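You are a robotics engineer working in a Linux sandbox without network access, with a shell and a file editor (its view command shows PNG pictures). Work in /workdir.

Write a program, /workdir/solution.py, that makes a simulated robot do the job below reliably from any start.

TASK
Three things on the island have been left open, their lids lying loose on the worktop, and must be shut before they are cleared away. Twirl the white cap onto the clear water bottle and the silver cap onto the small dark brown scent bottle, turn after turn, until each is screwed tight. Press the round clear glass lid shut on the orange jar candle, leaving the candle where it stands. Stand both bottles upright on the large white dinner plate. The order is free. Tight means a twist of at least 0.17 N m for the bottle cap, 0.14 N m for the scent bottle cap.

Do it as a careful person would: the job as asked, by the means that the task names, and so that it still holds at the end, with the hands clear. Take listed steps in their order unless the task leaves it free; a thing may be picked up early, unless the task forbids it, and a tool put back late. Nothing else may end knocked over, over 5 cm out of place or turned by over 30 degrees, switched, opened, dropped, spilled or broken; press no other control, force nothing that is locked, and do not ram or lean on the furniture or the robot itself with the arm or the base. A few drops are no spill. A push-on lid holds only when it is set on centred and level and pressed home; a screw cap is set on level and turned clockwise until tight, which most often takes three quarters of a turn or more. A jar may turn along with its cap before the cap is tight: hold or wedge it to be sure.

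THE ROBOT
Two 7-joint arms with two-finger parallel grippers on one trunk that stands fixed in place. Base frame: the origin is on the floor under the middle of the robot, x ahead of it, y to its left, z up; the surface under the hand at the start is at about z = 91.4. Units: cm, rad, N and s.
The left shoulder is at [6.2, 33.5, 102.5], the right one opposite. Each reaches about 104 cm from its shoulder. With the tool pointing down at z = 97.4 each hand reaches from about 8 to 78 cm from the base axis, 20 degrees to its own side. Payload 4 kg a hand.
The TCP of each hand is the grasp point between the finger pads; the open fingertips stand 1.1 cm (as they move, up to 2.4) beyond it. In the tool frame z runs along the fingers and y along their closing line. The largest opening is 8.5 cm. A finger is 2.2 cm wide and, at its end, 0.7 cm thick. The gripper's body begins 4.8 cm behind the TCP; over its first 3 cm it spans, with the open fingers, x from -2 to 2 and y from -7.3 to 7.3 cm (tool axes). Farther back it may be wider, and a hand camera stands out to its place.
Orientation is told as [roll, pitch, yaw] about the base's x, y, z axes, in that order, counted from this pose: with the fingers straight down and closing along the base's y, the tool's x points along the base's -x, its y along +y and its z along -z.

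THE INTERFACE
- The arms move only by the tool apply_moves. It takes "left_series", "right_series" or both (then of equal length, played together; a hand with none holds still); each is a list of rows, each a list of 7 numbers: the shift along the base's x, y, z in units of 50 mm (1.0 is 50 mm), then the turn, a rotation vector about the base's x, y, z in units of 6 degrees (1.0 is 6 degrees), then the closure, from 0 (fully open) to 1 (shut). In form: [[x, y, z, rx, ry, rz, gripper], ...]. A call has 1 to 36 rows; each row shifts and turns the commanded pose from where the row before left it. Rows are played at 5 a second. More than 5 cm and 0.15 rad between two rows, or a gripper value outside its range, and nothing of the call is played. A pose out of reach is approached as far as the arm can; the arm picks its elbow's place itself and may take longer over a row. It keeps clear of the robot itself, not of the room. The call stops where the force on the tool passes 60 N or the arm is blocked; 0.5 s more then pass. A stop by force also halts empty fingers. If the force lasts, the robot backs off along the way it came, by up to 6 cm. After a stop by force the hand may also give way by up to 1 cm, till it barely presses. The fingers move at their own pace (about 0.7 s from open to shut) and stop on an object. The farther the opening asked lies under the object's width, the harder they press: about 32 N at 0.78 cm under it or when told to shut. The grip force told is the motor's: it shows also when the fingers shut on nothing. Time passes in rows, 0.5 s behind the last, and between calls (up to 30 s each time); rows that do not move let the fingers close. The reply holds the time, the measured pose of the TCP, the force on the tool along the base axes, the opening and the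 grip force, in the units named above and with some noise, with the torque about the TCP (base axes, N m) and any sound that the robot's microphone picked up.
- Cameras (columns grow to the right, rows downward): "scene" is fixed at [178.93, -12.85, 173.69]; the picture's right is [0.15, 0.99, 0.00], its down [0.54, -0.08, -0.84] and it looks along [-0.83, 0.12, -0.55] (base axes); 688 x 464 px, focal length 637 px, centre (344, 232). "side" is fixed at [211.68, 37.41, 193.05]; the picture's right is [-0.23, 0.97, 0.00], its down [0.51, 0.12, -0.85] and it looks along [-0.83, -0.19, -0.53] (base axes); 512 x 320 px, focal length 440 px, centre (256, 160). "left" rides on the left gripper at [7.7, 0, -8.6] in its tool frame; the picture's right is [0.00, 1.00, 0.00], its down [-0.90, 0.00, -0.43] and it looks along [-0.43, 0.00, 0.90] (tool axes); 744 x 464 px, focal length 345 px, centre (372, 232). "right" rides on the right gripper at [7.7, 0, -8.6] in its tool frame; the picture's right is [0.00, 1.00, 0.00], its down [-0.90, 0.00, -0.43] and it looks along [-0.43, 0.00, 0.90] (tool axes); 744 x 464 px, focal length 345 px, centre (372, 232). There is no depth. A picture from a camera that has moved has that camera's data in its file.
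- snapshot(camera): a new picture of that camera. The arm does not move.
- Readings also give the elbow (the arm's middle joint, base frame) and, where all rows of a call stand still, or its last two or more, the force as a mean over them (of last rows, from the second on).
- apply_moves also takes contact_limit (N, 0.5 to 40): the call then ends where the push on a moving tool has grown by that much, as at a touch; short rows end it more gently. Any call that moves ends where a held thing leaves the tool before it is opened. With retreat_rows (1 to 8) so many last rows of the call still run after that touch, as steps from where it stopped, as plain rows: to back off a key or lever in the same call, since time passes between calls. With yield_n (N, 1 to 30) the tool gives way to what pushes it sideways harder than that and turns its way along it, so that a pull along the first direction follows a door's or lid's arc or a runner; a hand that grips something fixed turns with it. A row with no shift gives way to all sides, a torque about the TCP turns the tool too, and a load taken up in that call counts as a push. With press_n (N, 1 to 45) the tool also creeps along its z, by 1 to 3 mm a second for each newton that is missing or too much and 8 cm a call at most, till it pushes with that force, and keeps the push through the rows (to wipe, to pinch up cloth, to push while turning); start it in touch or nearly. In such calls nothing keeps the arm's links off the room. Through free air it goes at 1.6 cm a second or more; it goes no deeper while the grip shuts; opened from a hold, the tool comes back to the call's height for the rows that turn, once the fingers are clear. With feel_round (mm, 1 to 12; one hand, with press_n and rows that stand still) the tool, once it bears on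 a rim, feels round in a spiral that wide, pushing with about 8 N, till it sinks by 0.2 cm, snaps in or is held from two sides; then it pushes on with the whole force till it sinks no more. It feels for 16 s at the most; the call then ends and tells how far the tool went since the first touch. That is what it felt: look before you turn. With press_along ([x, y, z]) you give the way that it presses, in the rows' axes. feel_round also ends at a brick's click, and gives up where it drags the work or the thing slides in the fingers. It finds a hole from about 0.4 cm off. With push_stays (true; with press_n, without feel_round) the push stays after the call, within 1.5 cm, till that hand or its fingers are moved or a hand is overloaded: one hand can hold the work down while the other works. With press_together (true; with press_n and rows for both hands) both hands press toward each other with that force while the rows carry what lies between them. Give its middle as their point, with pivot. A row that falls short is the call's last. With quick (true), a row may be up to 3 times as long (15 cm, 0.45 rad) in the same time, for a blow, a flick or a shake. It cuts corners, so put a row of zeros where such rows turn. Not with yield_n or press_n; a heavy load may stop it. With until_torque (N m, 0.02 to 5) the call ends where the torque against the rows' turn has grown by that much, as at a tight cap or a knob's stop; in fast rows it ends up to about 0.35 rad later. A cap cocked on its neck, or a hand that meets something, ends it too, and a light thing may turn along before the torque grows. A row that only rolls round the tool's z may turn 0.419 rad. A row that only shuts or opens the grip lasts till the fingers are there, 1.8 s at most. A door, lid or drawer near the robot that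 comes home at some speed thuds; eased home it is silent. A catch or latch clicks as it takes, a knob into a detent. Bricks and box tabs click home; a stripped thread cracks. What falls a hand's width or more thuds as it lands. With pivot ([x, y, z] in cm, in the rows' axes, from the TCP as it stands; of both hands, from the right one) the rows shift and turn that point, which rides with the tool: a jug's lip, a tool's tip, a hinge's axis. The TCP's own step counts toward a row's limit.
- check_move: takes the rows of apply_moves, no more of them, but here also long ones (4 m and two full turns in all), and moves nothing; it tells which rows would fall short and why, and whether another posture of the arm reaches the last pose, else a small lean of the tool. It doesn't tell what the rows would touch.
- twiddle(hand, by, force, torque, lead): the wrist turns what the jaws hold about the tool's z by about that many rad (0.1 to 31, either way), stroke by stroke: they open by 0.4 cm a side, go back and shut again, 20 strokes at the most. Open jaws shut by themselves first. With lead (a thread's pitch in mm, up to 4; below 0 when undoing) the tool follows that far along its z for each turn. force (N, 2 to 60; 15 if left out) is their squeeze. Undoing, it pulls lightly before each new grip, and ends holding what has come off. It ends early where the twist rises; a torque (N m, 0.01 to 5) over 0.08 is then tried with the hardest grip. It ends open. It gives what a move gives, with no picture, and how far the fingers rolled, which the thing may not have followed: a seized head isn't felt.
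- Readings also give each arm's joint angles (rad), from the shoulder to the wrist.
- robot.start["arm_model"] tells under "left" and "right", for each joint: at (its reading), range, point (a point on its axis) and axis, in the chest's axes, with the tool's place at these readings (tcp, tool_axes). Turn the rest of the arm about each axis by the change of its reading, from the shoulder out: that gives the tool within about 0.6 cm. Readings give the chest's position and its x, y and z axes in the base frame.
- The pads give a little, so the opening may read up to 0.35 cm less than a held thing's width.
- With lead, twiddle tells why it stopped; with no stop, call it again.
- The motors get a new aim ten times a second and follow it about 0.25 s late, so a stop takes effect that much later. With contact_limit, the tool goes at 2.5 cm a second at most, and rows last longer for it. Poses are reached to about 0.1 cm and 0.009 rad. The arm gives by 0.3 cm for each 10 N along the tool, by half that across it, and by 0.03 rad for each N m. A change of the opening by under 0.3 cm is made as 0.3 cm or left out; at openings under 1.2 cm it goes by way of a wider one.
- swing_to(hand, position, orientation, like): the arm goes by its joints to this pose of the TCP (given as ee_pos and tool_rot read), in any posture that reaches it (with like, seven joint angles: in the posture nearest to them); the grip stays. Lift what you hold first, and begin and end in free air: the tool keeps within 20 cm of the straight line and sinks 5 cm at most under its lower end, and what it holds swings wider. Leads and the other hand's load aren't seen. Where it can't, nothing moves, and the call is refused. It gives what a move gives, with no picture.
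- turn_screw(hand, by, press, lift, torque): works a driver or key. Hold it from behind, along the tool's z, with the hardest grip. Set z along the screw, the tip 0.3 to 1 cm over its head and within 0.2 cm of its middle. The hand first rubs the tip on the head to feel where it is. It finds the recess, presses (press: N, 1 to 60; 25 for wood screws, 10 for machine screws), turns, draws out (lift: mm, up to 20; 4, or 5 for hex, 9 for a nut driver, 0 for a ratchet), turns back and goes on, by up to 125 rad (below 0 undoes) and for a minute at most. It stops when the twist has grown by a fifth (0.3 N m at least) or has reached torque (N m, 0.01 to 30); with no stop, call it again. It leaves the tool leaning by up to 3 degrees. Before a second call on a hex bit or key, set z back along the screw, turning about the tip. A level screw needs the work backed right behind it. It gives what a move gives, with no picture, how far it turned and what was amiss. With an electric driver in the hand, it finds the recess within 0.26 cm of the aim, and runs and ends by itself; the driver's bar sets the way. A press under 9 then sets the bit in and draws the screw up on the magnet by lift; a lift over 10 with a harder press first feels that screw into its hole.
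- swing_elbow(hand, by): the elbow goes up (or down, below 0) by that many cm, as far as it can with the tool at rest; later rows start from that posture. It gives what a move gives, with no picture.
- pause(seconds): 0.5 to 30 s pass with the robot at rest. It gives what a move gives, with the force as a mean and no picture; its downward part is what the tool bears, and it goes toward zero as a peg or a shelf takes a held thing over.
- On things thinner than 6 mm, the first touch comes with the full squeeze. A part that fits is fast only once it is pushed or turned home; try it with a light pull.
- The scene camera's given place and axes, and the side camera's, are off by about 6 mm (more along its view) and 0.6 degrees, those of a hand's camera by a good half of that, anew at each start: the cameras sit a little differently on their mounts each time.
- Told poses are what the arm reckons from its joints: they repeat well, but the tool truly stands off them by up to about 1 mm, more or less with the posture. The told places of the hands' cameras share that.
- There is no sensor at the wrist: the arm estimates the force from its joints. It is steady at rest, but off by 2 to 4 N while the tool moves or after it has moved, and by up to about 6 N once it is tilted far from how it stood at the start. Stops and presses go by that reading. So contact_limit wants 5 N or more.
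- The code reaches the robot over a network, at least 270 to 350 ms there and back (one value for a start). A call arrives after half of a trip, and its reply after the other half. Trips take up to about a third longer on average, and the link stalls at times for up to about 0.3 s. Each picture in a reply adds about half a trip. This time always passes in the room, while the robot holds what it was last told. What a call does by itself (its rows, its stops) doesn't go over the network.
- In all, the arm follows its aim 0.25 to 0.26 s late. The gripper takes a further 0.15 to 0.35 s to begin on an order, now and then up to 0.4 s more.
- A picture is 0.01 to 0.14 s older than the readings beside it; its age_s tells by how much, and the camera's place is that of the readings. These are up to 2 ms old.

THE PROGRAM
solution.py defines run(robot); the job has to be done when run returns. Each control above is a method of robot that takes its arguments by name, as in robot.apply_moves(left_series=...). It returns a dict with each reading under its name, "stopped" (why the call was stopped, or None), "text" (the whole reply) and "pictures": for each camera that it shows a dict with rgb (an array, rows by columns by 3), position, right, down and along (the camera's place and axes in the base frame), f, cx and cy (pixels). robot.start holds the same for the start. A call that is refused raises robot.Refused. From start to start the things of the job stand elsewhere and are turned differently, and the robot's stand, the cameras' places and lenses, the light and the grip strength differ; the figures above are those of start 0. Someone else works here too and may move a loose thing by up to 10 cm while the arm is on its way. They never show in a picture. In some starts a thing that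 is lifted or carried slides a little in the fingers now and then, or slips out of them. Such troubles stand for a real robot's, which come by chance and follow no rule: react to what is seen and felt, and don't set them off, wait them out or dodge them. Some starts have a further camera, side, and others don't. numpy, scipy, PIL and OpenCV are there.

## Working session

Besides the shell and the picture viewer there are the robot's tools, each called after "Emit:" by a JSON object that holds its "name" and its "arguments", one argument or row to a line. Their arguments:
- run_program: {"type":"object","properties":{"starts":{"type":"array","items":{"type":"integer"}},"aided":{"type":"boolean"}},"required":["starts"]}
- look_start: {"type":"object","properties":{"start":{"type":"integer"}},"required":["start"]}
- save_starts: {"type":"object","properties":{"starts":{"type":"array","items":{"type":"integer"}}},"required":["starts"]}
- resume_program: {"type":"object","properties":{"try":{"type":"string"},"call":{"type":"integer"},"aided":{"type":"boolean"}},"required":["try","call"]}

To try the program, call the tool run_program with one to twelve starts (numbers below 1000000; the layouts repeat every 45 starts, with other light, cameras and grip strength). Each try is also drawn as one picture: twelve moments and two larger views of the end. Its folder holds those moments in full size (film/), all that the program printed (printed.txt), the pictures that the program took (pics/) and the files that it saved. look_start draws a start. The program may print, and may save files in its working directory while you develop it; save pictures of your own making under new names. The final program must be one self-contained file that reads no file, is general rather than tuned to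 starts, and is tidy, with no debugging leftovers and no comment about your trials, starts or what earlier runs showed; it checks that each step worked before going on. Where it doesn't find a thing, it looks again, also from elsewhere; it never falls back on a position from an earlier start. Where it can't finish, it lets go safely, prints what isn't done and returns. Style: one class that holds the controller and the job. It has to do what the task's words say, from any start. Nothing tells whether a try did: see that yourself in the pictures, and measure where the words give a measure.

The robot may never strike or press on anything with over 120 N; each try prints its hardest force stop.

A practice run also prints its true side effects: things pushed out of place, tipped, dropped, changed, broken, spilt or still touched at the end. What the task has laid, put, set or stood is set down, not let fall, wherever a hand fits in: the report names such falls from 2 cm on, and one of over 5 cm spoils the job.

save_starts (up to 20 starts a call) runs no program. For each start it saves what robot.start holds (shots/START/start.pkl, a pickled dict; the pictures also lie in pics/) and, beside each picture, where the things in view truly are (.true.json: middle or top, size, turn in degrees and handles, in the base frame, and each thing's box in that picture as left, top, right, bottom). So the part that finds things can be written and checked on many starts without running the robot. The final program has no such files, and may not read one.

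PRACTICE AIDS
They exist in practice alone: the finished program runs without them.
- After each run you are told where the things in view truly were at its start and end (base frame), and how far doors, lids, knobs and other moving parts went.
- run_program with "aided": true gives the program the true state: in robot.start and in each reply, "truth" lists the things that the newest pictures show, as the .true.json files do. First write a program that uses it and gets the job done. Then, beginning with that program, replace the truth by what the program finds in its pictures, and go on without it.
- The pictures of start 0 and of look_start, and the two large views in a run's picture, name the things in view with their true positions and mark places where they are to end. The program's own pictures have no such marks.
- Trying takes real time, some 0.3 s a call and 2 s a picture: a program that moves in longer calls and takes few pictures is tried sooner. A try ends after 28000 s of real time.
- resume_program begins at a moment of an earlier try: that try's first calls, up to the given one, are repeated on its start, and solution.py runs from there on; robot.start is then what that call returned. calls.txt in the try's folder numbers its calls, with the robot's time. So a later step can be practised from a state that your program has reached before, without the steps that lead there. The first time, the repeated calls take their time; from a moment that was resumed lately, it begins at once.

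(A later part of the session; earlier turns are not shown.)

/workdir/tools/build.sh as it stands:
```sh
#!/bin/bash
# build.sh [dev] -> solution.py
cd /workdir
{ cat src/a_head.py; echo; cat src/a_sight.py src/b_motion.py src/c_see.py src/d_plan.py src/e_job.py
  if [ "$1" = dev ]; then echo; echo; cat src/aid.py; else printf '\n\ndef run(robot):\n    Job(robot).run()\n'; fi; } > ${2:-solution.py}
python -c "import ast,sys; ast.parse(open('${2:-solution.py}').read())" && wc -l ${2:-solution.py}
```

```bash
cd /workdir; cat src/c_see.py
```

```text
    # ---------------------------------------------------------------- seeing

    def shot(self, camera, picture=None):
        picture = picture or self.robot.snapshot(camera=camera)["pictures"][camera]
        if camera in OTHER:
            return Shot(camera, picture, self.pose(camera), self.opening(camera))
        return Shot(camera, picture, None, None)

    def view(self, shot):
        """The shot's camera and edges, without what its own fingers cover."""
        view = view_of(shot.picture, self.mount.get(shot.camera, np.zeros(6)))
        fingers = []
        if shot.tool:
            half, tip = shot.opening / 2, fingertip(shot.opening)
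            pad = [(1.2, half - 0.1, tip + 0.1), (1.2, half + 0.9, tip + 0.1), (1.2, half - 0.1, tip - 4),
                   (1.3, half + 1.6, tip - 3)]
            links = [(1.5, half + 0.1, tip - 3.8), (1.5, half + 2.3, tip - 3.6), (2, half + 4.6, tip - 6),
                     (2, 7.3, -7.5), (2, 0.4, -7)]
            for part, side in itertools.product((pad, links), (-1, 1)):
                corners = np.array([(flip * x, side * y, z) for x, y, z in part for flip in (-1, 1)])
                fingers.append(shot.tool.p + corners @ shot.tool.R.T)
        return masked(view._replace(edges=edge_maps(shot.picture["rgb"])), fingers)

    def look(self, camera):
        return self.view(self.shot(camera))

    def calibrate_hand(self, hand, shots):
        """Set the hand's camera right, so that its pictures agree about the worktop's speckles."""
        pictures = [shot.picture for shot in shots if shot.camera == hand]
        pairs = [(a, b, *speckle_pairs(a, b)) for a, b in itertools.combinations(pictures, 2)]
        self.mount[hand] = fit_mount(lambda mount: np.concatenate(
            [(on_worktop(view_of(a, mount), in_a) - on_worktop(view_of(b, mount), in_b))[:, :2].ravel() / 0.08
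             for a, b, in_a, in_b in pairs]), 0.3, 0.006)

    def calibrate_scene(self, shot):
        """Set the scene camera right, so that it shows the things where the hands' cameras found them."""
        view = self.view(shot)
        middles, pixels = [], []
        for name in (PLATE, CANDLE, LID, *BOTTLES):
            rough = self.best_match(name, [view], self.place[name], [self.yaw], lattice(6.0, 0.4), 0.2)
            middles.append(self.place[name] + SIZE[name].height / 2 * UP)
            pixels.append(project(view, self.refine(name, [view], rough).foot + SIZE[name].height / 2 * UP))
        self.mount[shot.camera] = fit_mount(
            lambda mount: (project(view_of(shot.picture, mount), np.array(middles)) - pixels).ravel(), 0.8, 0.01)

    def solids(self, name, foot, yaw):
        """The corners of the solids that the thing looks like, with its cap once that is on."""
        circle = section = np.array([level(angle) for angle in np.arange(40) * np.pi / 20])
        if name == SCENT:
            section = (np.sign(circle) * np.abs(circle) ** (2 / SCENT_SQUARENESS) * [1, SCENT_ASPECT, 0]) @ spin(-yaw * UP)
        parts = [(section, rings, 0.0) for rings in SOLIDS[name]]
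        if name in BOTTLES and name in self.shut:
            parts[-1] = circle, SOLIDS[BOTTLES[name].cap][0], SIZE[name].height - BOTTLES[name].seat - 0.25
        lean = self.lean.get(name, UPRIGHT)
        return [foot + np.vstack([radius * shape + (base + z) * UP for z, radius in rings]) @ lean.T
                for shape, rings, base in parts]

    def has_room(self, name, feet, others):
        """Which of these places the thing can have, beside the others; a bottle may be on the plate."""
        free = np.ones(len(feet), bool)
        for other, foot in others.items():
            stacked = {name, other} == {LID, CANDLE} or (PLATE in (name, other) and {name, other} & set(BOTTLES))
            if other != name and not stacked:
                free &= np.hypot(*(feet - foot)[:, :2].T) > 0.75 * (SIZE[name].radius + SIZE[other].radius)
        return free

    def best_match(self, name, views, foot, yaws, shifts, grain, others=None, known=False):
        """The best of these shifts and yaws; what the views leave open about a known thing stays as it was."""
        matches = []
        for yaw in yaws if name == SCENT else [self.yaw]:
            merits = scores = agreement(views, self.solids(name, foot, yaw), shifts, grain) / CLARITY[name]
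            scores *= self.has_room(name, foot + shifts, others or {})
            if known:
                change = np.hypot(np.linalg.norm(foot + shifts - self.place[name], axis=1), 4 * (yaw - self.yaw))
                merits = scores - 0.3 * np.tanh(change / 0.5) ** 2
            best = merits.argmax()
            matches.append((merits[best], Match(scores[best], foot + shifts[best], yaw)))
        return max(matches, key=lambda pair: pair[0])[1]

    def refine(self, name, views, match, known=False):
        for step, turn in ((0.2, 0.09), (0.05, 0.03)):
            yaws = match.yaw + turn * np.arange(-2, 3)
            match = self.best_match(name, views, match.foot, yaws, lattice(4 * step, step), step / 2, known=known)
        return match

    def search(self, name, views, middle, reach, others):
        """The best matches for a thing that stands on the worktop or in the plate, within reach of middle."""
        step = 0.8 if name == SCENT else 0.5
        rough = [self.best_match(name, views, np.array([*middle[:2], WORKTOP]) + cell, ALL_YAWS,
                                 lattice(4.0, step), 0.47 * step, others) for cell in lattice(reach - 4.0, 8.0)]
        matches = []
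        for match in sorted(rough, key=lambda match: -match.score)[:6]:
            if name in BOTTLES and PLATE in others and apart(match.foot, others[PLATE]) < FLOOR_RADIUS + 2:
                match.foot[2] += PLATE_FLOOR
            matches.append(self.refine(name, views, match))
        return sorted(matches, key=lambda match: -match.score)

    def fit_lean(self, name, views, upright, centre):
        """The match of a bottle in the plate; with one side up on the slope it leans inward, and that is noted."""
        inward, trials = level(heading_of(centre - upright.foot)), []
        for angle in np.radians((9, 14, 19)):
            self.lean[name] = spin(np.cross(UP, inward) * angle)
            foot = upright.foot + angle * (3.0 * UP - SIZE[name].height / 2 * inward)
            rough = self.best_match(name, views, foot, ALL_YAWS, lattice(4.0, 0.5), 0.25)
            trials.append((self.refine(name, views, rough), self.lean.pop(name)))
        leaning, lean = max(trials, key=lambda trial: trial[0].score)
        if leaning.score < upright.score + 0.15:
            return upright
        self.lean[name] = lean
        return leaning

    def find_all(self, views, least):
        """The best match for each thing that lies or stands by itself, and those that score under least."""
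        found, middle, self.lean = {}, np.array([64.0, 0.0]), {}

        def search(name):
            return self.search(name, views, middle, 52.0, {other: match.foot for other, match in found.items()})

        for name in (PLATE, CANDLE, SCENT, WATER):
            found[name] = search(name)[0]
            if name in BOTTLES and found[name].foot[2] > WORKTOP:
                found[name] = self.fit_lean(name, views, found[name], found[PLATE].foot)
        if CANDLE not in self.shut:
            mouth = found[CANDLE].foot + (SIZE[CANDLE].height - PLUG_HEIGHT) * UP
            on_jar = self.refine(LID, views, self.best_match(LID, views, mouth, [0.0], lattice(3.0, 0.4), 0.2))
            lying = [match for match in search(LID) if apart(match.foot, mouth) > 8]
            found[LID] = max([on_jar, *lying], key=lambda match: match.score)
        tall = [self.solids(name, found[name].foot, found[name].yaw)[0] for name in (CANDLE, *BOTTLES)]
        views = [masked(view, tall) for view in views]
        caps = [bottle.cap for name, bottle in BOTTLES.items() if name not in self.shut]
        choices = [choice for choice in itertools.product(*map(search, caps))
                   if all(apart(a.foot, b.foot) > 2.5 for a, b in itertools.combinations(choice, 2))]
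        found.update(zip(caps, max(choices, key=lambda choice: sum(match.score for match in choice), default=())))
        return found, [name for name in dict.fromkeys((*found, *caps)) if name not in found or found[name].score < least]

    def survey(self):
        """Find all things afresh, from more places if the first ones do not show them."""
        first = not self.mount
        shots = [self.shot(hand, self.robot.start["pictures"][hand]) for hand in OTHER if self.state is self.robot.start]
        for lookouts, least in zip(LOOKOUTS, (0.7, 0.6)):
            for hand in OTHER:
                side = np.sign(self.arms[hand]["shoulder"][1])
                if self.mount or hand == RIGHT:
                    self.park(OTHER[hand])
                for x, y, z, heading, pitch in lookouts:
                    R = frame(side * np.radians(heading), np.radians(pitch))
                    self.fly(hand, Pose(np.array([x, side * y, z], float), R))
                    self.set_jaws(hand, FULL_OPENING)
                    shots.append(self.shot(hand))
            for hand in OTHER if first else ():
                self.calibrate_hand(hand, shots)
            found, missing = self.find_all([self.view(shot) for shot in shots], least)
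            if not missing:
                break
        else:
            raise Setback(f"the {missing[0]} is nowhere to be seen")
        self.place, self.yaw = {name: match.foot for name, match in found.items()}, found[SCENT].yaw
        if self.area is None:
            hands = [self.robot.start[f"{hand}_ee_pos"] for hand in OTHER]
            self.area = Delaunay([point[:2] for point in (*self.place.values(), *hands)])
            self.calibrate_scene(self.shot("scene", self.robot.start["pictures"]["scene"]))

    def recheck(self, name, views):
        """The thing's best match near its known place; a clearly better one farther off means that it was moved."""
        known = self.place[name]
        rough = self.best_match(name, views, known, [self.yaw], lattice(0.8, 0.4), 0.2, known=True)
        here = self.refine(name, views, rough, known=True)
        if here.score < 0.85:
            there = self.search(name, views, known, 12.0, self.place)[0]
            turned = abs(wrap(there.yaw - here.yaw, np.pi)) > 0.3
            if there.score > max(0.75, 1.3 * here.score) and (apart(there.foot, known) > 1.5 or turned):
                self.place[name] = there.foot
                raise Setback(f"the {name} has been moved")
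        return here

    def watch(self, hand):
        """Make sure that the plate and the tall things have kept their places, on the worktop or in this hand."""
        views = [self.look(hand), self.look("scene")]
        if self.held[hand] and self.held[hand].name in BOTTLES:
            self.follow_slide(hand, views)
        for name in (WATER, SCENT, CANDLE, PLATE):
            if name not in [load.name for load in self.held.values() if load]:
                self.recheck(name, views)

    def confirm(self, hand, name):
        """The place of a thing that the hand's camera must now see where it is thought to be."""
        match = self.recheck(name, [self.look(hand)])
        if match.score < 0.42:
            raise Setback(f"the {name} is not where it was")
        self.place[name] = match.foot
        if name == SCENT:
            self.yaw = match.yaw
        return match.foot

    def follow_slide(self, hand, views):
        """Measure how far the held bottle or cap has slid down in the fingers, and allow for that from now on."""
        name, width, offset = self.held[hand]
        now = self.pose(hand)
        play, drops = (0.3, np.arange(-1.0, 7.0, 0.1)) if name in BOTTLES else (0.1, np.arange(-1.6, 1.0, 0.04))
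        shifts = np.vstack([lattice(play, play) - drop * UP for drop in drops])
        match = self.best_match(name, views, self.place[name], [self.yaw], shifts, play / 3)
        slide = self.place[name][2] - match.foot[2] if match.score > 0.5 else 0.0
        self.held[hand] = Load(name, width, offset - slide * UP @ now.R)
        self.check_hold(hand)
        return slide

    def inspect(self, hand, name):
        """Go to where the hand's camera has a good view of a thing, and confirm its place."""
        top = self.place[name] + SIZE[name].height * UP
        for pitch in np.radians((55, 40, 25, 10)):
            R = frame(self.bearing(hand, top), pitch)
            pose = Pose(top - R @ [-3.0, 0, 14.0], R)
            pose = shifted(pose, max(FLIGHT_Z - 3 - pose.p[2], 0) * UP)
            if self.posture(hand, pose) is not None:
                self.fly(hand, pose)
                self.set_jaws(hand, FULL_OPENING)
                return self.confirm(hand, name)
        raise Setback(f"the {hand} hand gets no view of the {name}")
```

```bash
cd /workdir; cat src/d_plan.py; cat src/e_job.py
```

```text
    # ---------------------------------------------------------------- planning

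    @contextmanager
    def supposing(self, name, foot, yaw=None, wary=False):
        """Plan for a while as if the thing stood there; wary plans keep wider margins."""
        before = self.place[name], self.yaw, self.wary
        self.place[name], self.yaw, self.wary = foot, self.yaw if yaw is None else yaw, wary
        try:
            yield
        finally:
            self.place[name], self.yaw, self.wary = before

    def on_plate(self, name):
        """Whether the bottle stands level on the plate's floor."""
        level_stand = name in self.place and name not in self.lean
        return level_stand and apart(self.place[name], self.place[PLATE]) < FLOOR_RADIUS - 2.0

    def free_spots(self, name, room):
        """Free places on the stretch of worktop that the things span, the nearest to this thing first."""
        low, high = self.area.min_bound, self.area.max_bound
        grid = np.mgrid[low[0]:high[0]:4.0, low[1]:high[1]:4.0].reshape(2, -1).T
        grid = np.vstack([self.place[name][:2], grid])
        grid = grid[self.area.find_simplex(grid) >= 0]
        columns = self.columns((name,))
        gaps = np.linalg.norm(grid[:, None] - columns[:, :2], axis=2) - columns[:, 2]
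        grid = grid[gaps.min(axis=1) > SIZE[name].radius + room]
        grid = grid[np.argsort(np.linalg.norm(grid - self.place[name][:2], axis=1))]
        return [np.array([x, y, WORKTOP]) for x, y in grid]

    def load_balls(self, name, pose):
        """Balls, in the tool's frame, round a thing that the hand grips at pose; a bottle may slide down."""
        (radius, height), foot = SIZE[name], self.place[name]
        lowest = 0.5 - SLIDE_ALLOWANCE * (name in BOTTLES)
        balls = [(*(foot + (radius - 0.5) * level(a) + z * UP), 0.5)
                 for a in np.arange(12) * np.pi / 6 for z in {lowest, 0.5}]
        balls = np.array(balls + [(*(foot + z * UP), radius) for z in np.arange(radius, height - 1, 3.0)])
        balls[:, :3] = (balls[:, :3] - pose.p) @ pose.R
        return balls

    def plan_carry(self, name, grip, goal, lift, beside=None):
        """Legs that lift a gripped thing so high over the worktop and bring it over or up to goal."""
        hand, start = grip.hand, grip.way[-1]
        load = [self.load_balls(name, start)]
        lifted = shifted(start, max(WORKTOP + lift - self.place[name][2], 0) * UP)
        over = Pose(np.array([*goal.p[:2], max(lifted.p[2], goal.p[2])]), goal.R)
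        balls = np.vstack([self.hand_balls(grip.width), *load])
        room = min(0.8, self.gap(self.carried(balls, [lifted]), (name,)) - 0.1)
        if room < 0 or self.gap(self.carried(balls, [over]), (name,)) < min(room, 0.5):
            return None
        angles = self.trace(hand, [start, lifted], grip.width, self.place, 0.0, grip.angles, beside=beside)
        if angles is None or self.posture(hand, over) is None:
            return None
        across = level(heading_of(over.p - lifted.p) + np.pi / 2)
        turn = turn_between(start.R, goal.R)
        for swerve, share in itertools.product((0, -8, 8, -16, 16, -24, 24), (0.5, 0.0, 1.0)):
            via = Pose((lifted.p + over.p) / 2 + swerve * across, spin(turn * share) @ start.R)
            if swerve and self.area.find_simplex(via.p[:2]) < 0:
                continue
            way = [lifted, via, over]
            if self.trace(hand, way, grip.width, (name,), min(room, 0.5), angles, load, beside) is not None:
                return way
        return None

    def grip_pose(self, name, foot, R):
        """The pose that grips a thing; on a cap the fingertips are just above its lower edge."""
        if name in BOTTLES:
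            height = (BOTTLES[name].top if R[2, 2] < -0.7 else BOTTLES[name].side)[0]
            return Pose(foot + height * self.lean.get(name, UPRIGHT) @ UP, R)
        slant = np.hypot(R[0, 2], R[1, 2])
        return Pose(foot + (0.2 + 1.1 * slant) * UP - fingertip(2 * SIZE[name].radius) * R[:, 2], R)

    @staticmethod
    def gape(name, width):
        """The opening with which the fingers come to a thing and leave it."""
        return min(width + (3.0 if name in BOTTLES else 1.8), FULL_OPENING)

    def plan_approach(self, hand, name, pose, width, room, beside=None):
        """Legs from flying height to a gripping pose, which also serve to leave it, and the joints there."""
        if name not in BOTTLES or pose.R[2, 2] < -0.7:
            steps = [-(7.0 if name == SCENT else 3.5) * pose.R[:, 2]]
        else:
            steps = [-back * level(heading_of(pose.R[:, 2])) + 1.5 * UP for back in (8.0, 4.0)]
        without = (name, PLATE) if apart(pose.p, self.place[PLATE]) < 8 else (name,)
        for step in steps if self.posture(hand, pose) is not None else ():
            ready = shifted(pose, step)
            if self.gap(self.carried(self.hand_balls(self.gape(name, width)), [ready, pose]), without) >= room:
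                way = [self.aloft(hand, ready), ready, pose]
                angles = self.trace(hand, way, self.gape(name, width), without, room, beside=beside)
                if angles is not None:
                    return way, angles
        return None

    def plan_grips(self, hand, name, pitch, beside=None):
        """Ways to take a bottle or a cap with the fingers at this pitch, the best first."""
        foot = self.place[name]
        bearing = self.bearing(hand, foot)
        if name in BOTTLES:
            width = (BOTTLES[name].side if pitch == SIDEWAYS else BOTTLES[name].top)[1]
        else:
            width = 2 * SIZE[name].radius
        options = [(bearing + turn, width) for turn in (fan(120, 12) if pitch == SIDEWAYS else fan(160, 20))]
        if name == SCENT:
            options = [(self.yaw, width), (self.yaw + np.pi, width)]
            options += [(self.yaw + side * np.pi / 2, SCENT_LENGTH) for side in (-1, 1) if pitch == SIDEWAYS]
            options.sort(key=lambda option: abs(wrap(option[0] - bearing)) + 0.3 * option[1])
        for room in (2.0, 0.8):
            for heading, width in list(options):
                pose = self.grip_pose(name, foot, frame(heading, pitch))
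                found = self.plan_approach(hand, name, pose, width, room, beside)
                if found:
                    options.remove((heading, width))
                    yield Grip(hand, *found, heading, width)

    def plan_move(self, name, targets, grips=None, lifts=LIFTS, beside=None):
        """A grip, and the lowest legs that carry the thing to above one of the targets (foot, yaw or None)."""
        if grips is None:
            pitches = (SIDEWAYS, DOWNWARD) if name in BOTTLES else (DOWNWARD, np.radians(72), np.radians(55))
            grips = [grip for pitch, hand in itertools.product(pitches, OTHER)
                     for grip in itertools.islice(self.plan_grips(hand, name, pitch), 2)]
        goals = []
        for (foot, yaw), grip in itertools.product(targets, grips):
            if self.reach(grip.hand, foot) > max(EASY_REACH, self.reach(OTHER[grip.hand], foot)):
                continue
            start = grip.way[-1]
            radial = wrap(self.bearing(grip.hand, foot) - grip.heading)
            for aside in fan(90, 18) if yaw is None else wrap(yaw - self.yaw - radial, np.pi) + fan(180, 180):
                turn = spin((radial + aside) * UP)
                goal = Pose(foot + turn @ (start.p - self.place[name]), turn @ start.R)
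                angles = self.posture(grip.hand, goal)
                if angles is not None:
                    strain = abs(aside) + np.linalg.norm(goal.p - start.p) / 20 + max(0.9 - angles[3], 0)
                    goals.append((strain + 0.5 * (start.R[2, 2] < -0.7) + 0.3 * (grip.width == SCENT_LENGTH), grip, goal))
        goals.sort(key=lambda option: option[0])
        goals = list(itertools.islice(((grip, goal) for _, grip, goal in goals
                                       if self.plan_approach(grip.hand, name, goal, grip.width, 0.6, beside)), 12))
        for lift, (grip, goal) in itertools.product(lifts, goals):
            way = self.plan_carry(name, grip, goal, lift, beside)
            if way:
                return grip, way, goal
        return None

    def stations(self, name, suits):
        """Free places (foot, yaw or None) for a bottle at which suits() holds with something to spare."""
        for foot in self.free_spots(name, 4.5):
            yaws = [self.bearing(hand, foot) + turn for turn in fan(35, 35) for hand in OTHER]
            for yaw in yaws if name == SCENT else [None]:
                with self.supposing(name, foot, yaw, wary=True):
                    good = suits()
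                if good:
                    yield foot, yaw

    def plan_shift(self, name, suits):
        """A move of a bottle to a nearby station, and a low one if there is any."""
        stations, targets = self.stations(name, suits), []
        while len(targets) < 40 and (more := list(itertools.islice(stations, 5))):
            targets += more
            plan = self.plan_move(name, more, lifts=LIFTS[:2])
            if plan:
                return plan
        return self.plan_move(name, targets)

    def twirl_pose(self, hand, name, neck):
        """The pose in which the held cap just meets the neck."""
        return self.grip_pose(BOTTLES[name].cap, neck, frame(self.bearing(hand, neck), DOWNWARD))

    def plan_capping(self, name):
        """A side grip on the bottle, where it stands, beside which the other hand can fetch and twirl the cap."""
        cap = BOTTLES[name].cap
        sweep = np.array([(*(radius * level(a) + z * UP), size) for a in np.arange(12) * np.pi / 6
                          for radius, z, size in ((7.2, -9.6, 2.6), (3.5, -3.0, 2.0))])
        for capper in self.nearest_first(cap):
            on = self.twirl_pose(capper, name, self.place[name] + SIZE[name].height * UP)
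            way = [shifted(on, 6 * UP), shifted(on, -1.5 * UP)]
            if self.trace(capper, way, 4.0, (name,), 1.5, load=[sweep]) is None:
                continue
            for hold in itertools.islice(self.plan_grips(OTHER[capper], name, SIDEWAYS), 2):
                arm = self.body(hold.hand, hold.angles, hold.width)
                if self.trace(capper, way, 4.0, (name,), 1.5, beside=arm[:10]) is not None:
                    if self.plan_fetch(capper, name, arm):
                        return hold
        return None

    def plan_fetch(self, hand, name, arm):
        """A grip on the bottle's cap, and legs that carry it to where the hand's camera sees the neck."""
        cap = BOTTLES[name].cap
        on = self.twirl_pose(hand, name, self.place[name] + SIZE[name].height * UP)
        watch = shifted(on, 3.0 * UP - 3.0 * on.R[:, 0])
        for grip in itertools.islice(self.plan_grips(hand, cap, DOWNWARD, arm), 2):
            for lift in LIFTS:
                way = self.plan_carry(cap, grip, watch, lift, arm)
                if way:
                    return grip, [*way, watch]
        return None

    def plan_plating(self, name, grips=None):
        """A move onto the plate: the first bottle goes to its far side, the second across from it."""
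        centre = self.place[PLATE] + PLATE_FLOOR * UP
        there = [self.place[other] for other in BOTTLES if other != name and self.on_plate(other)]
        if there:
            sides = heading_of(centre - there[0]) + fan(12, 12)
            feet = [there[0] + (BOTTLES[WATER].slot + BOTTLES[SCENT].slot) * level(side) for side in sides]
        else:
            feet = [centre + BOTTLES[name].slot * level(self.bearing(LEFT, centre) + side) for side in fan(15, 15)]
        return self.plan_move(name, [(np.array([*foot[:2], centre[2]]), None) for foot in feet], grips)

    @staticmethod
    def finger_pose(tip, heading, pitch, roll, opening):
        """The pose, with one finger above the other, that has the inner edge of the lower one's end at tip."""
        R = frame(heading, pitch, roll)
        return Pose(tip - R @ [0, np.sign(roll) * opening / 2, fingertip(opening)], R)

    def scoop_legs(self, foot, heading, roll):
        """Down before the lid, in under its rim, up with the rim until it lies flat on the finger."""
        stages = ((8.0, 4.0, 33), (6.5, 0.75, 33), (3.7, 0.75, 33), (2.7, 2.2, 18))
        return [self.finger_pose(foot - before * level(heading) + height * UP, heading, np.radians(pitch), roll,
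                                 SCOOP_OPENING) for before, height, pitch in stages]

    def lid_pose(self, foot, heading, roll):
        """The pose that holds the lid level with its underside at foot."""
        tip = foot - (PLUG_RADIUS + 0.33) * level(heading) + PLUG_HEIGHT * UP
        return self.finger_pose(tip, heading, 0.0, roll, RIM_THICKNESS)

    def plan_lid(self, hand):
        """The scoop's heading and roll, and legs that carry the lid from there to above the jar."""
        foot, mouth = self.place[LID], self.place[CANDLE] + SIZE[CANDLE].height * UP
        for room, turn, roll in itertools.product((2.0, 0.7), fan(105, 15), (np.pi / 2, -np.pi / 2)):
            heading = self.bearing(hand, foot) + turn
            scoop = self.scoop_legs(foot, heading, roll)
            raised = foot + 1.5 * level(heading) + LIFTS[1] * UP
            way = [self.aloft(hand, scoop[0]), *scoop, self.lid_pose(raised, heading, roll)]
            if self.gap(np.array([[*(foot + 2.5 * level(heading) + UP), SIZE[LID].radius]]), (LID,)) < 0.5:
                continue
            angles = self.trace(hand, way, SCOOP_OPENING, (LID,), room)
            for final in self.bearing(hand, mouth) + fan(105, 15) if angles is not None else ():
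                on, over = (self.lid_pose(mouth + z * UP, final, roll) for z in (-0.4, 2.5))
                out = shifted(on, -3.0 * level(final))
                if self.trace(hand, [over, on, out, shifted(out, 6 * UP)], 1.7, (LID, CANDLE), room) is None:
                    continue
                with self.supposing(LID, raised):
                    for lift in (LIFTS[1], 13.8, LIFTS[-1]):
                        carry = self.plan_carry(LID, Grip(hand, way, angles, heading, RIM_THICKNESS), over, lift)
                        if carry:
                            return heading, roll, [way[-1], *carry, over]
        return None

    def plan_press(self, hand):
        """Legs that bring the shut fingers' lower edge onto the middle of the lid on the jar."""
        top = self.place[LID] + SIZE[LID].height * UP
        for pitch, turn in itertools.product(np.radians((80, 65, 50, 40, 30, 22, 15)), fan(90, 15)):
            R = frame(self.bearing(hand, top) + turn, pitch)
            touch = Pose(top - R @ [-1.1, 0, fingertip(0.0)], R)
            ready = shifted(touch, 6 * UP)
            angles = self.posture(hand, ready)
            if angles is not None and angles[3] > 0.5:
                way = [self.aloft(hand, ready), ready, touch]
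                if self.trace(hand, way, 0.0, (LID, CANDLE), 1.5) is not None:
< truncated lines 257-287 >
...ove, ready, planned) = grip.hand, grip.way
        self.fly(hand, above)
        self.set_jaws(hand, self.gape(name, grip.width))
        self.watch(hand)
        self.go(hand, ready)
        foot = self.confirm(hand, name)
        turn = wrap(self.yaw - grip.heading, np.pi / 2) if name == SCENT else 0.0
        pose = self.grip_pose(name, foot, spin(turn * UP) @ planned.R)
        self.go(hand, shifted(pose, ready.p - planned.p), shifted(pose, 0.1 * UP), pace=1.5)
        self.settle(hand, pose, 0.12)
        self.shut_on(hand, name, grip.width)

    def present_grip(self, hand):
        now = self.pose(hand)
        return Grip(hand, [now], self.angles(hand), heading_of(np.cross(UP, now.R[:, 1])), self.held[hand].width)

    def carry(self, hand, way, pace=2.2):
        before = self.pose(hand)
        try:
            self.go(hand, *way, pace=pace)
        finally:
            if self.held[hand].name == SCENT:
                self.yaw += turn_between(before.R, self.pose(hand).R)[2]
        self.check_hold(hand)

    def touch_down(self, hand, height):
        """Lower the held thing until it stands, with the hand at about this height unless the thing has slid."""
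        for _ in range(4):
            before = self.pose(hand).p[2]
            if not self.lower(hand, before - height + 1.5, 0.35):
                raise Setback(f"the {self.held[hand].name} found nothing to stand on")
            if self.pose(hand).p[2] < height + 0.4 or self.pose(hand).p[2] > before - 0.4:
                break

    def deliver(self, hand, way, goal):
        """Carry the held thing along these legs, set it down under their end, and leave it."""
        name, _, offset = self.held[hand]
        way = legs([self.pose(hand), *way], 2.0, 0.1)
        reach = SIZE[PLATE].radius + SIZE[name].radius + 1.5
        near = [apart(pose.p, self.place[PLATE]) < reach and pose.p[2] > way[-1].p[2] - 1 for pose in way]
        stop = near.index(True) if apart(goal.p, self.place[PLATE]) < 8 else 0
        for part in filter(None, (way[:stop], way[stop:])):
            if np.linalg.norm(self.held[hand].offset - offset) > SLIDE_ALLOWANCE - 1.3:
                raise Setback(f"the {name} has slid too far down in the fingers")
            self.carry(hand, part)
            self.watch(hand)
        self.touch_down(hand, goal.p[2] + (goal.R @ (offset - self.held[hand].offset))[2])
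        self.place[name] = goal.p + goal.R @ offset
        self.let_go(hand)
        self.confirm(hand, name)
        self.rise(hand)

    def let_go(self, hand):
        """Open the fingers round a thing that stands by itself, and draw them back from it."""
        name, width, _ = self.held[hand]
        self.set_jaws(hand, self.gape(name, max(width, self.opening(hand))))
        self.held[hand] = None
        self.lean.pop(name, None)
        now = self.pose(hand)
        found = self.plan_approach(hand, name, now, width, 0.0)
        self.go(hand, found[0][1] if found else shifted(now, -4 * now.R[:, 2]), pace=1.2)

    def move(self, name, grip, way, goal):
        self.park(OTHER[grip.hand])
        self.take(name, grip)
        self.deliver(grip.hand, way, goal)

    # ---------------------------------------------------------------- the bottles

    def set_cap_on(self, hand, name):
        """Bring the held cap down over the neck of the held bottle; tell whether it has gone on."""
        cap, seat = BOTTLES[name].cap, BOTTLES[name].seat
        now, view = self.pose(hand), self.look(hand)
        self.check_hold(OTHER[hand])
        self.follow_slide(hand, [view])
        foot = self.refine(name, [view], Match(0.0, self.place[name], self.yaw)).foot
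        neck = np.array([*foot[:2], WORKTOP + SIZE[name].height])
        on = Pose(neck - now.R @ self.held[hand].offset, now.R)
        self.carry(hand, [shifted(on, 1.5 * UP), shifted(on, 0.5 * UP)], 1.0)
        self.settle(hand, shifted(on, 0.5 * UP), 0.08)
        if not self.lower(hand, 0.5 + seat + 0.9):
            return False
        if on.p[2] - self.pose(hand).p[2] < seat - 0.3:
            self.stand_still(hand, 3, press_n=8, feel_round=4)
        if on.p[2] - self.pose(hand).p[2] < seat - 0.3:
            return False
        self.check_hold(hand)
        self.place[cap][2] = neck[2] - seat
        self.renew_grip(hand)
        return True

    def renew_grip(self, hand):
        """Take a seated cap anew if it has crept up or down in the fingers."""
        (cap, width, _), now = self.held[hand], self.pose(hand)
        creep = self.grip_pose(cap, self.place[cap], now.R).p[2] - now.p[2]
        if abs(creep) > 0.3:
            self.set_jaws(hand, width + 0.8)
            self.go(hand, shifted(now, creep * UP), pace=0.3)
            self.shut_on(hand, cap, width)

    def twirl(self, hand, name):
        """Turn the cap until it is tight; one that binds early or never is taken off again."""
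        bottle, rolled = BOTTLES[name], 0.0
        for _ in range(2):
            reply = self.call("twiddle", hand=hand, by=12.0, torque=bottle.tight + TWIST_MARGIN, lead=THREAD_LEAD_MM)
            rolled += abs(reply["fingers rolled"])
            tight = "torque asked" in (reply["stopped"] or "")
            if tight:
                break
        if tight and rolled > LEAST_TWIRL:
            self.closure[hand] = 1 - self.opening(hand) / FULL_OPENING
            return True
        self.call("twiddle", hand=hand, by=-14.0, lead=-THREAD_LEAD_MM)
        self.set_jaws(hand, self.held[hand].width - 1.0)
        return False

    def cap_bottle(self, name, hold):
        """Hold the bottle where it stands, cap it with the other hand, and take it on to the plate if possible."""
        holder, capper, cap = hold.hand, OTHER[hold.hand], BOTTLES[name].cap
        self.park(capper)
        self.take(name, hold)
        plan = self.plan_fetch(capper, name, self.body(holder, self.angles(holder), hold.width))
        if not plan:
            raise Setback(f"the {capper} hand cannot bring the {cap}")
        grip, way = plan
        self.take(cap, grip)
        self.carry(capper, way)
        for _ in range(4):
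            if self.set_cap_on(capper, name) and self.twirl(capper, name):
                break
            self.go(capper, shifted(self.pose(capper), 2.5 * UP), pace=1.0)
            self.unwind(capper)
            self.carry(capper, way[-1:], 1.0)
        else:
            raise Setback(f"the {cap} does not screw on")
        self.held[capper] = None
        self.shut.add(name)
        del self.place[cap]
        self.go(capper, shifted(self.pose(capper), 4 * UP), pace=1.5)
        self.park(capper)
        self.check_hold(holder)
        plan = self.plan_plating(name, [self.present_grip(holder)])
        if plan:
            self.deliver(holder, *plan[1:])
        else:
            self.let_go(holder)
            self.rise(holder)

    def shut_a_bottle(self, names):
        """Cap one of these bottles, or first make that possible by moving the bottle or its cap."""
        for name in names:
            hold = self.plan_capping(name)
            if hold:
                return self.cap_bottle(name, hold)
            plan = self.plan_shift(name, lambda: self.plan_capping(name))
            if plan:
                return self.move(name, *plan)
        for name in names:
            cap = BOTTLES[name].cap
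            plan = self.plan_move(cap, [(foot, None) for foot in self.free_spots(cap, 10.0)[1:7]])
            if plan:
                return self.move(cap, *plan)
        raise Setback(f"the hands find no way to cap the {names[0]}")

    def plate_bottle(self, name):
        """Take a shut bottle to the plate, or first to where it stands level and can be taken there."""
        plan = None if name in self.lean else self.plan_plating(name)
        plan = plan or self.plan_shift(name, lambda: self.plan_plating(name))
        if not plan:
            raise Setback(f"no hand can bring the {name} to the plate")
        self.move(name, *plan)

    # ---------------------------------------------------------------- the candle

    def first_able(self, name, planner, task):
        """The hand nearest to a thing for which the planner finds a plan, and that plan."""
        for hand in self.nearest_first(name):
            plan = planner(hand)
            if plan:
                self.park(OTHER[hand])
                return hand, plan
        raise Setback(f"no hand can {task}")

    def scoop_lid(self, hand, heading, roll):
        """Slide one finger under the lid's rim and pinch the rim; tell the legs that did it."""
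        ready = self.scoop_legs(self.inspect(hand, LID), heading, roll)[0]
        self.fly(hand, self.aloft(hand, ready))
        self.set_jaws(hand, SCOOP_OPENING)
        self.watch(hand)
        self.go(hand, ready)
        _, before, under, tipped = scoop = self.scoop_legs(self.confirm(hand, LID), heading, roll)
        self.go(hand, shifted(before, 0.2 * UP), pace=1.0)
        self.settle(hand, before, 0.1)
        self.go(hand, under, tipped, pace=0.4)
        self.set_jaws(hand, 0.0)
        level_grip = self.lid_pose(np.zeros(3), heading, roll)
        self.held[hand] = Load(LID, RIM_THICKNESS, -level_grip.p @ level_grip.R)
        return scoop

    def lay_lid_back(self, hand, way, scoop):
        """Undo the carrying and the scooping."""
        if not self.is_empty(hand):
            passed = 1 + int(np.argmin([np.linalg.norm(pose.p - self.pose(hand).p) for pose in way]))
            self.play(hand, way[:passed][::-1], 1.2)
            self.set_jaws(hand, SCOOP_OPENING)
            self.play(hand, scoop[-2::-1], 0.4)
        self.held[hand] = None

    def set_lid_on(self):
        """Lay the lid loosely in the jar's mouth."""
        hand, (heading, roll, way) = self.first_able(LID, self.plan_lid, "bring the lid to the candle")
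        self.inspect(hand, CANDLE)
        scoop = self.scoop_lid(hand, heading, roll)
        try:
            self.check_hold(hand)
            self.carry(hand, way[:1], 0.7)
            self.carry(hand, way[1:])
            self.watch(hand)
            mouth = self.confirm(hand, CANDLE) + SIZE[CANDLE].height * UP
            R = way[-1].R
            self.settle(hand, Pose(mouth + 0.7 * UP - R @ self.held[hand].offset, R), 0.08)
        except Setback:
            self.lay_lid_back(hand, legs([scoop[-1], scoop[-1], *way], 2.0, 0.1), scoop)
            raise
        self.lower(hand, 1.8)
        self.held[hand], self.snapped = None, False
        self.place[LID] = mouth - PLUG_HEIGHT * UP
        self.closure[hand] = 1 - 1.7 / FULL_OPENING
        eased = shifted(self.pose(hand), 0.3 * UP)
        self.go(hand, eased)
        self.go(hand, shifted(eased, -3.0 * R[:, 2]), pace=0.3)
        self.go(hand, shifted(eased, 6 * UP - 3.0 * R[:, 2]))

    def press_lid(self):
        """Press on the lid's middle until it snaps home; a lid that lies askew is first slid to the jar's middle."""
        hand, (above, ready, touch) = self.first_able(CANDLE, self.plan_press, "reach the lid on the candle")
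        planned = self.place[LID]
        self.fly(hand, above)
        self.set_jaws(hand, FULL_OPENING)
        self.watch(hand)
        self.go(hand, ready)
        touch = shifted(touch, self.confirm(hand, LID) - planned)
        self.set_jaws(hand, 0.0)
        self.go(hand, shifted(touch, 2.0 * UP), pace=1.5)
        self.touch_down(hand, touch.p[2])
        askew = (self.place[CANDLE] - self.place[LID]) * [1, 1, 0]
        if not self.snapped and np.linalg.norm(askew) > 0.6:
            self.play(hand, [shifted(self.pose(hand), askew)], 0.15, press_n=5, press_along=[0, 0, -1])
        for force in (14, 20, 26):
            self.stand_still(hand, 6, press_n=force, press_along=[0, 0, -1])
            if self.snapped:
                self.shut.add(CANDLE)
                del self.place[LID]
                break
        self.go(hand, ready, pace=1.5)
        if CANDLE not in self.shut:
            raise Setback("the lid did not snap home")

    # ---------------------------------------------------------------- the job

    def put_down(self, hand):
        """Stand the held thing on the nearest free place, or else on what is under it."""
        name, _, offset = self.held[hand]
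        now, other = self.pose(hand), OTHER[hand]
        self.place[name] = now.p + now.R @ offset
        height = self.place[name][2] - WORKTOP
        if height > 0.4 and not self.is_empty(hand):
            spots = [(foot, None) for foot in self.free_spots(name, 3.0)]
            beside = self.body(other, self.angles(other), self.opening(other))
            plan = self.plan_move(name, spots, [self.present_grip(hand)], beside=beside)
            if plan:
                self.play(hand, plan[1], 2.2)
            self.touch_down(hand, now.p[2] - height)
        self.let_go(hand)

    def clear_hands(self):
        """Set down what the hands hold, and raise them; the upper hand goes first."""
        for hand in sorted(OTHER, key=lambda hand: -self.pose(hand).p[2]):
            if self.held[hand]:
                self.put_down(hand)
            elif self.pose(hand).p[2] < FLIGHT_Z - 8:
                self.play(hand, [shifted(self.pose(hand), -3 * self.pose(hand).R[:, 2])], 1.5)
            self.rise(hand)
            if self.pose(OTHER[hand]).p[2] < FLIGHT_Z - 8:
                self.park(hand)

    def left_to_do(self):
        return ([f"the {name} is not shut" for name in (WATER, SCENT, CANDLE) if name not in self.shut]
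                + [f"the {name} is not on the plate" for name in BOTTLES if not self.on_plate(name)])

    def next_step(self):
        """Do one step of what is left."""
        waiting = [name for name in BOTTLES if name in self.shut and not self.on_plate(name)]
        opened = [name for name in BOTTLES if name not in self.shut]
        if waiting:
            self.plate_bottle(waiting[0])
        elif opened:
            self.shut_a_bottle(opened)
        elif self.place[LID][2] < WORKTOP + 5:
            self.set_lid_on()
        else:
            self.press_lid()

    def run(self):
        """Look, work, and look again, until a look shows the job done or the setbacks are too many."""
        setbacks = []
        for _ in range(10):
            try:
                self.clear_hands()
                self.survey()
                if not self.left_to_do():
                    return print("The job is done.")
                for _ in range(12):
                    if self.left_to_do():
                        self.next_step()
            except Setback as setback:
                print(f"Setback: {setback}.")
                setbacks.append(str(setback))
                if setbacks[-3:] == [str(setback)] * 3:
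                    break
        for _ in range(2):
            with suppress(Setback):
                self.clear_hands()
        return print("Not done: " + ("; ".join(self.left_to_do()) or "the last look, to check the work") + ".")
```

```bash
cd /workdir; sed -n 250,262p src/d_plan.py; sed -n 1,32p src/e_job.py; cat src/aid.py; cat dev/faults.py
```

```text
            R = frame(self.bearing(hand, top) + turn, pitch)
            touch = Pose(top - R @ [-1.1, 0, fingertip(0.0)], R)
            ready = shifted(touch, 6 * UP)
            angles = self.posture(hand, ready)
            if angles is not None and angles[3] > 0.5:
                way = [self.aloft(hand, ready), ready, touch]
                if self.trace(hand, way, 0.0, (LID, CANDLE), 1.5) is not None:
                    return way
        return None


    # ---------------------------------------------------------------- taking and setting down

    def is_empty(self, hand):
        """Whether the fingers have got to the opening asked of them, with nothing in their way."""
        return self.opening(hand) < (1 - self.closure[hand]) * FULL_OPENING + 0.18

    def check_hold(self, hand):
        """Follow the held thing's place, and make sure that the fingers still have it."""
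        name, width, offset = self.held[hand]
        now = self.pose(hand)
        self.place[name] = now.p + now.R @ offset
        if self.is_empty(hand) or abs(self.opening(hand) - width) > 0.25 + 0.07 * width:
            raise Setback(f"the {hand} hand does not hold the {name} as it should")

    def shut_on(self, hand, name, width):
        """Shut the jaws on a thing, which draws it onto their middle plane; a thin wall gets a light squeeze."""
        for under in (0.05, 0.36, 0.67, 1.0) if name == WATER else (1.0,):
            self.set_jaws(hand, width - under)
            if self.state[f"{hand}_finger_force"] > LIGHT_SQUEEZE:
                break
        now = self.pose(hand)
        self.held[hand] = Load(name, width, (self.place[name] - now.p) @ now.R * [1, 0, 1])
        self.check_hold(hand)

    def take(self, name, grip):
        """Come to a thing, looking on the way, and shut the jaws on it."""
        hand, (above, ready, planned) = grip.hand, grip.way
        self.fly(hand, above)
        self.set_jaws(hand, self.gape(name, grip.width))
        self.watch(hand)
        self.go(hand, ready)
import builtins, pickle, time, traceback
LOG = open("log.txt", "w")


def print(*words):
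    builtins.print(*words, file=LOG, flush=True)
    if not str(words[0]).startswith(" "):
        builtins.print(str(words[0])[:130])


TRUE = {"water bottle": WATER, "room scent bottle": SCENT, "jar candle": CANDLE, "dinner plate": PLATE,
        "bottle cap": WHITE_CAP, "scent bottle cap": SILVER_CAP, "candle lid": LID}


class Logged(Job):
    count = 0
    truth = {}

    def call(self, control, **arguments):
        t = time.time()
        try:
            r = super().call(control, **arguments)
        except Setback as e:
            print("   REFUSED", control, e); raise
        hand = arguments.get("hand") or next(k for k in arguments if "series" in k).split("_")[0]
        extra = [x for x in r["text"].split("\n") if not x.startswith(("left_", "right_", "chest", "clock", "left joints", "right joints"))]
        opts = {k: v for k, v in arguments.items() if "series" not in k and k not in ("hand", "position", "orientation", "like")}
        self.count += 1
        who = [f.name for f in traceback.extract_stack()[:-1] if f.name not in ("call", "play", "go", "run", "next_step", "<module>", "stand_still")][-2:]
        print("  #%d t=%.0f %s %s %s p=%s w=%.2f gf=%.0f F=%s q=%s %s (%.0fs)" % (
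            self.count, r["clock"], "/".join(who), hand[0], opts or "", r[hand + "_ee_pos"], r[hand + "_opening"], r[hand + "_finger_force"],
            r[hand + "_ft_force"], np.round(r[hand + "_joint angles"], 1).tolist(),
            "; ".join(extra).replace("; the commanded pose now lies on the row's line, as far along as the tool got", "").replace("the force on the tool changed by as much as was asked", "touch"), time.time() - t))
        return r

    def shot(self, camera, picture=None):
        if picture is not None:
            return super().shot(camera, picture)
        r = self.robot.snapshot(camera=camera)
        self.count += 1
        pic = r["pictures"][camera]
        tag = [f.name for f in traceback.extract_stack()[:-1] if f.name not in ("look", "<listcomp>")][-1]
        truth = {TRUE[t["name"]]: t for t in r.get("truth") or [] if t["name"] in TRUE}
        self.truth = {**self.truth, **truth}
        state = {k: v for k, v in self.state.items() if k not in ("pictures", "truth", "arm_model", "text")}
        small = dict(pic, rgb=cv2.imencode(".png", pic["rgb"])[1])
        pickle.dump({"pic": small, "truth": truth, "state": state, "camera": camera, "tag": tag, "held": {h: l and tuple(l) for h, l in self.held.items()},
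                     "place": dict(self.place), "yaw": self.yaw, "shut": set(self.shut), "mount": dict(self.mount)},
                    open("s_%03d_%s_%s.pkl" % (self.count, camera, tag), "wb"))
        for name, t in truth.items():
            if t["tilt"] > 6 and name != LID:
                print("   TILTED", name, t["centre"], t["tilt"])
            for hand, load in self.held.items():
                if load and load.name == name and name != LID and abs(self.pose(hand).p[2] + (self.pose(hand).R @ load.offset)[2] - t["foot_top_z"][0]) > 0.6:
                    print("   SLID", name, round(self.pose(hand).p[2] + (self.pose(hand).R @ load.offset)[2] - t["foot_top_z"][0], 2))
        return super().shot(camera, pic)

    def error(self, name, match):
        t = self.truth.get(name)
        text = "%s %s s=%.2f" % (name, match.foot.round(1).tolist(), match.score)
        if t:
            text += " err=%s" % (match.foot - [*t["centre"][:2], t["foot_top_z"][0]]).round(2).tolist()
            if name == SCENT:
                text += " yaw err %.0f" % np.degrees(wrap(match.yaw - np.radians(t["yaw"]), np.pi))
        return text

    def find_all(self, views, least):
        t = time.process_time()
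        found, missing = super().find_all(views, least)
        print("   mounts", {k: (v * [1, 1, 1, 57, 57, 57]).round(2).tolist() for k, v in self.mount.items()})
        for name, match in found.items():
            print("   found", self.error(name, match))
        print("   missing", missing, "%.0fs" % (time.process_time() - t))
        return found, missing

    def follow_slide(self, hand, views):
        slide = super().follow_slide(hand, views)
        name, _, offset = self.held[hand]
        t = self.truth.get(name)
        print("   slide %s %.2f" % (name, slide), "err", t and (self.place[name] - [*t["centre"][:2], t["foot_top_z"][0]]).round(2).tolist())
        return slide

    def refine(self, name, views, match, **options):
        match = super().refine(name, views, match, **options)
        stack = [f.name for f in traceback.extract_stack()]
        if stack[-2] == "set_cap_on" or (stack[-2] == "recheck" and "confirm" in stack):
            print("   saw", self.error(name, match))
        return match


def run(robot):
    pickle.dump({c: dict(p, rgb=cv2.imencode(".png", p["rgb"])[1]) for c, p in robot.start["pictures"].items()}, open("start_pics.pkl", "wb"))
    pickle.dump({k: v for k, v in robot.start.items() if k != "pictures"}, open("start_state.pkl", "wb"))
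    Logged(robot).run()


class Faulty(Logged):
    """Falsifies the program's own belief, to exercise its reactions."""
    budget = 2
    undo = True

    def displace(self, name):
        for _ in range(200):
            p = self.place[name] + self.rng.uniform(2.5, 10) * level(self.rng.uniform(0, 6.3))
            if self.area.find_simplex(p[:2]) >= 0 and all(apart(p, q) > SIZE[name].radius + SIZE[m].radius + 1.5 for m, q in self.place.items() if m != name):
                print("FAULT", name, self.place[name].round(1), "believed at", p.round(1))
                self.place[name] = p
                self.budget -= 1
                return

    def next_step(self):
        if self.budget and self.rng.random() < 0.45:
            names = [n for n in self.place if self.place[n][2] < WORKTOP + 0.3 and not (n == PLATE and any(map(self.on_plate, BOTTLES)))]
            if all(n in self.shut for n in BOTTLES):
                names = [n for n in names if n == LID]
            if names:
                self.displace(names[self.rng.integers(len(names))])
        super().next_step()

    def scoop_lid(self, hand, heading, roll):
        scoop = super().scoop_lid(hand, heading, roll)
        if self.lid_fault:
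            self.lid_fault = False
            self.displace(CANDLE)
        return scoop

    def twirl(self, hand, name):
        global LEAST_TWIRL
        LEAST_TWIRL, self.undo = (9.0 if self.undo == name else 2.5), (None if self.undo == name else self.undo)
        if LEAST_TWIRL > 5: print("FAULT undo", name)
        return super().twirl(hand, name)


def run(robot):
    pickle.dump({c: dict(p, rgb=cv2.imencode(".png", p["rgb"])[1]) for c, p in robot.start["pictures"].items()}, open("start_pics.pkl", "wb"))
    pickle.dump({k: v for k, v in robot.start.items() if k != "pictures"}, open("start_state.pkl", "wb"))
    j = Faulty(robot)
    j.rng = np.random.default_rng(int(robot.start["pictures"]["scene"]["rgb"].sum()))
    j.undo = [WATER, SCENT, None, None][j.rng.integers(4)]
    j.lid_fault = j.rng.random() < 0.3
    j.run()
```

```bash
cd /workdir; cat tools/sum.sh tools/resume.sh dev/resume.py; ls runs/021_start70 | head -80; wc runs/021_start70/log.txt
```

```text
#!/bin/bash
# sum.sh NNN : anomalies of a batch
for d in /workdir/runs/$1_start*; do echo "== $(basename $d) $(tail -1 $d/log.txt | cut -c1-100) | rolled $(grep -o 'fingers rolled: [-0-9.]*' $d/log.txt | cut -d' ' -f3 | tr '\n' ' ') feel $(grep -c feel_round $d/log.txt) surveys $(grep -c '   missing' $d/log.txt)"
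grep -n "Setback\|left the tool\|SLID\|TILTED\|REFUSED\|blocked\|thud\|press_n': 5\|missing \['\|crack" $d/log.txt | sed 's/ q=\[[^]]*\]//; s/; the commanded pose.*//; s/ F=\[[^]]*\]//' | cut -c1-190 | head -${2:-8}; done
#!/bin/bash
# resume.sh run call
cd /workdir; tools/build.sh dev; echo "RESUME = ('/workdir/runs/$1', $2)" >> solution.py; cat dev/resume.py >> solution.py


def run(robot):
    import glob
    base, number = RESUME
    first = pickle.load(open(base + "/start_state.pkl", "rb"))
    files = sorted(glob.glob(base + "/s_*.pkl"))
    D = [pickle.load(open(f, "rb")) for f in files]
    after = next(d for f, d in zip(files, D) if int(f.split("/")[-1][2:5]) >= number)
    robot.start["arm_model"] = first["arm_model"]
    j = Logged(robot)
    j.state = dict(j.state)
    j.count, j.mount, j.shut, j.place, j.yaw = number, after["mount"], after["shut"], after["place"], after["yaw"]
    j.held = {h: l and Load(*l) for h, l in after["held"].items()}
    places = next(d["place"] for d in D if d["place"])
    j.area = Delaunay([p[:2] for p in (*places.values(), first["left_ee_pos"], first["right_ee_pos"])])
    j.closure = {h: float(np.clip(1 - (j.opening(h) - (1.0 if j.held[h] else 0)) / FULL_OPENING, 0, 1)) for h in OTHER}
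    j.run()
calls.txt
film
film.png
log.txt
pics
printed.txt
s_002_left_survey.pkl
s_004_left_survey.pkl
s_007_right_survey.pkl
s_009_right_survey.pkl
s_012_left_watch.pkl
s_013_scene_watch.pkl
s_015_left_confirm.pkl
s_022_right_watch.pkl
s_023_scene_watch.pkl
s_025_right_confirm.pkl
s_029_right_set_cap_on.pkl
s_037_right_set_cap_on.pkl
s_044_right_set_cap_on.pkl
s_054_right_set_cap_on.pkl
s_072_left_survey.pkl
s_074_left_survey.pkl
s_078_right_survey.pkl
s_080_right_survey.pkl
s_083_left_survey.pkl
s_085_left_survey.pkl
s_087_left_survey.pkl
s_089_left_survey.pkl
s_092_right_survey.pkl
s_094_right_survey.pkl
s_096_right_survey.pkl
s_098_right_survey.pkl
s_101_left_survey.pkl
s_103_left_survey.pkl
s_106_right_survey.pkl
s_108_right_survey.pkl
s_111_left_survey.pkl
s_113_left_survey.pkl
s_115_left_survey.pkl
s_117_left_survey.pkl
s_120_right_survey.pkl
s_122_right_survey.pkl
s_124_right_survey.pkl
s_126_right_survey.pkl
s_129_left_survey.pkl
s_131_left_survey.pkl
s_134_right_survey.pkl
s_136_right_survey.pkl
s_139_left_survey.pkl
s_141_left_survey.pkl
s_143_left_survey.pkl
s_145_left_survey.pkl
s_148_right_survey.pkl
s_150_right_survey.pkl
s_152_right_survey.pkl
s_154_right_survey.pkl
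solution.py
start_pics.pkl
start_state.pkl
  183  3119 20650 runs/021_start70/log.txt
```

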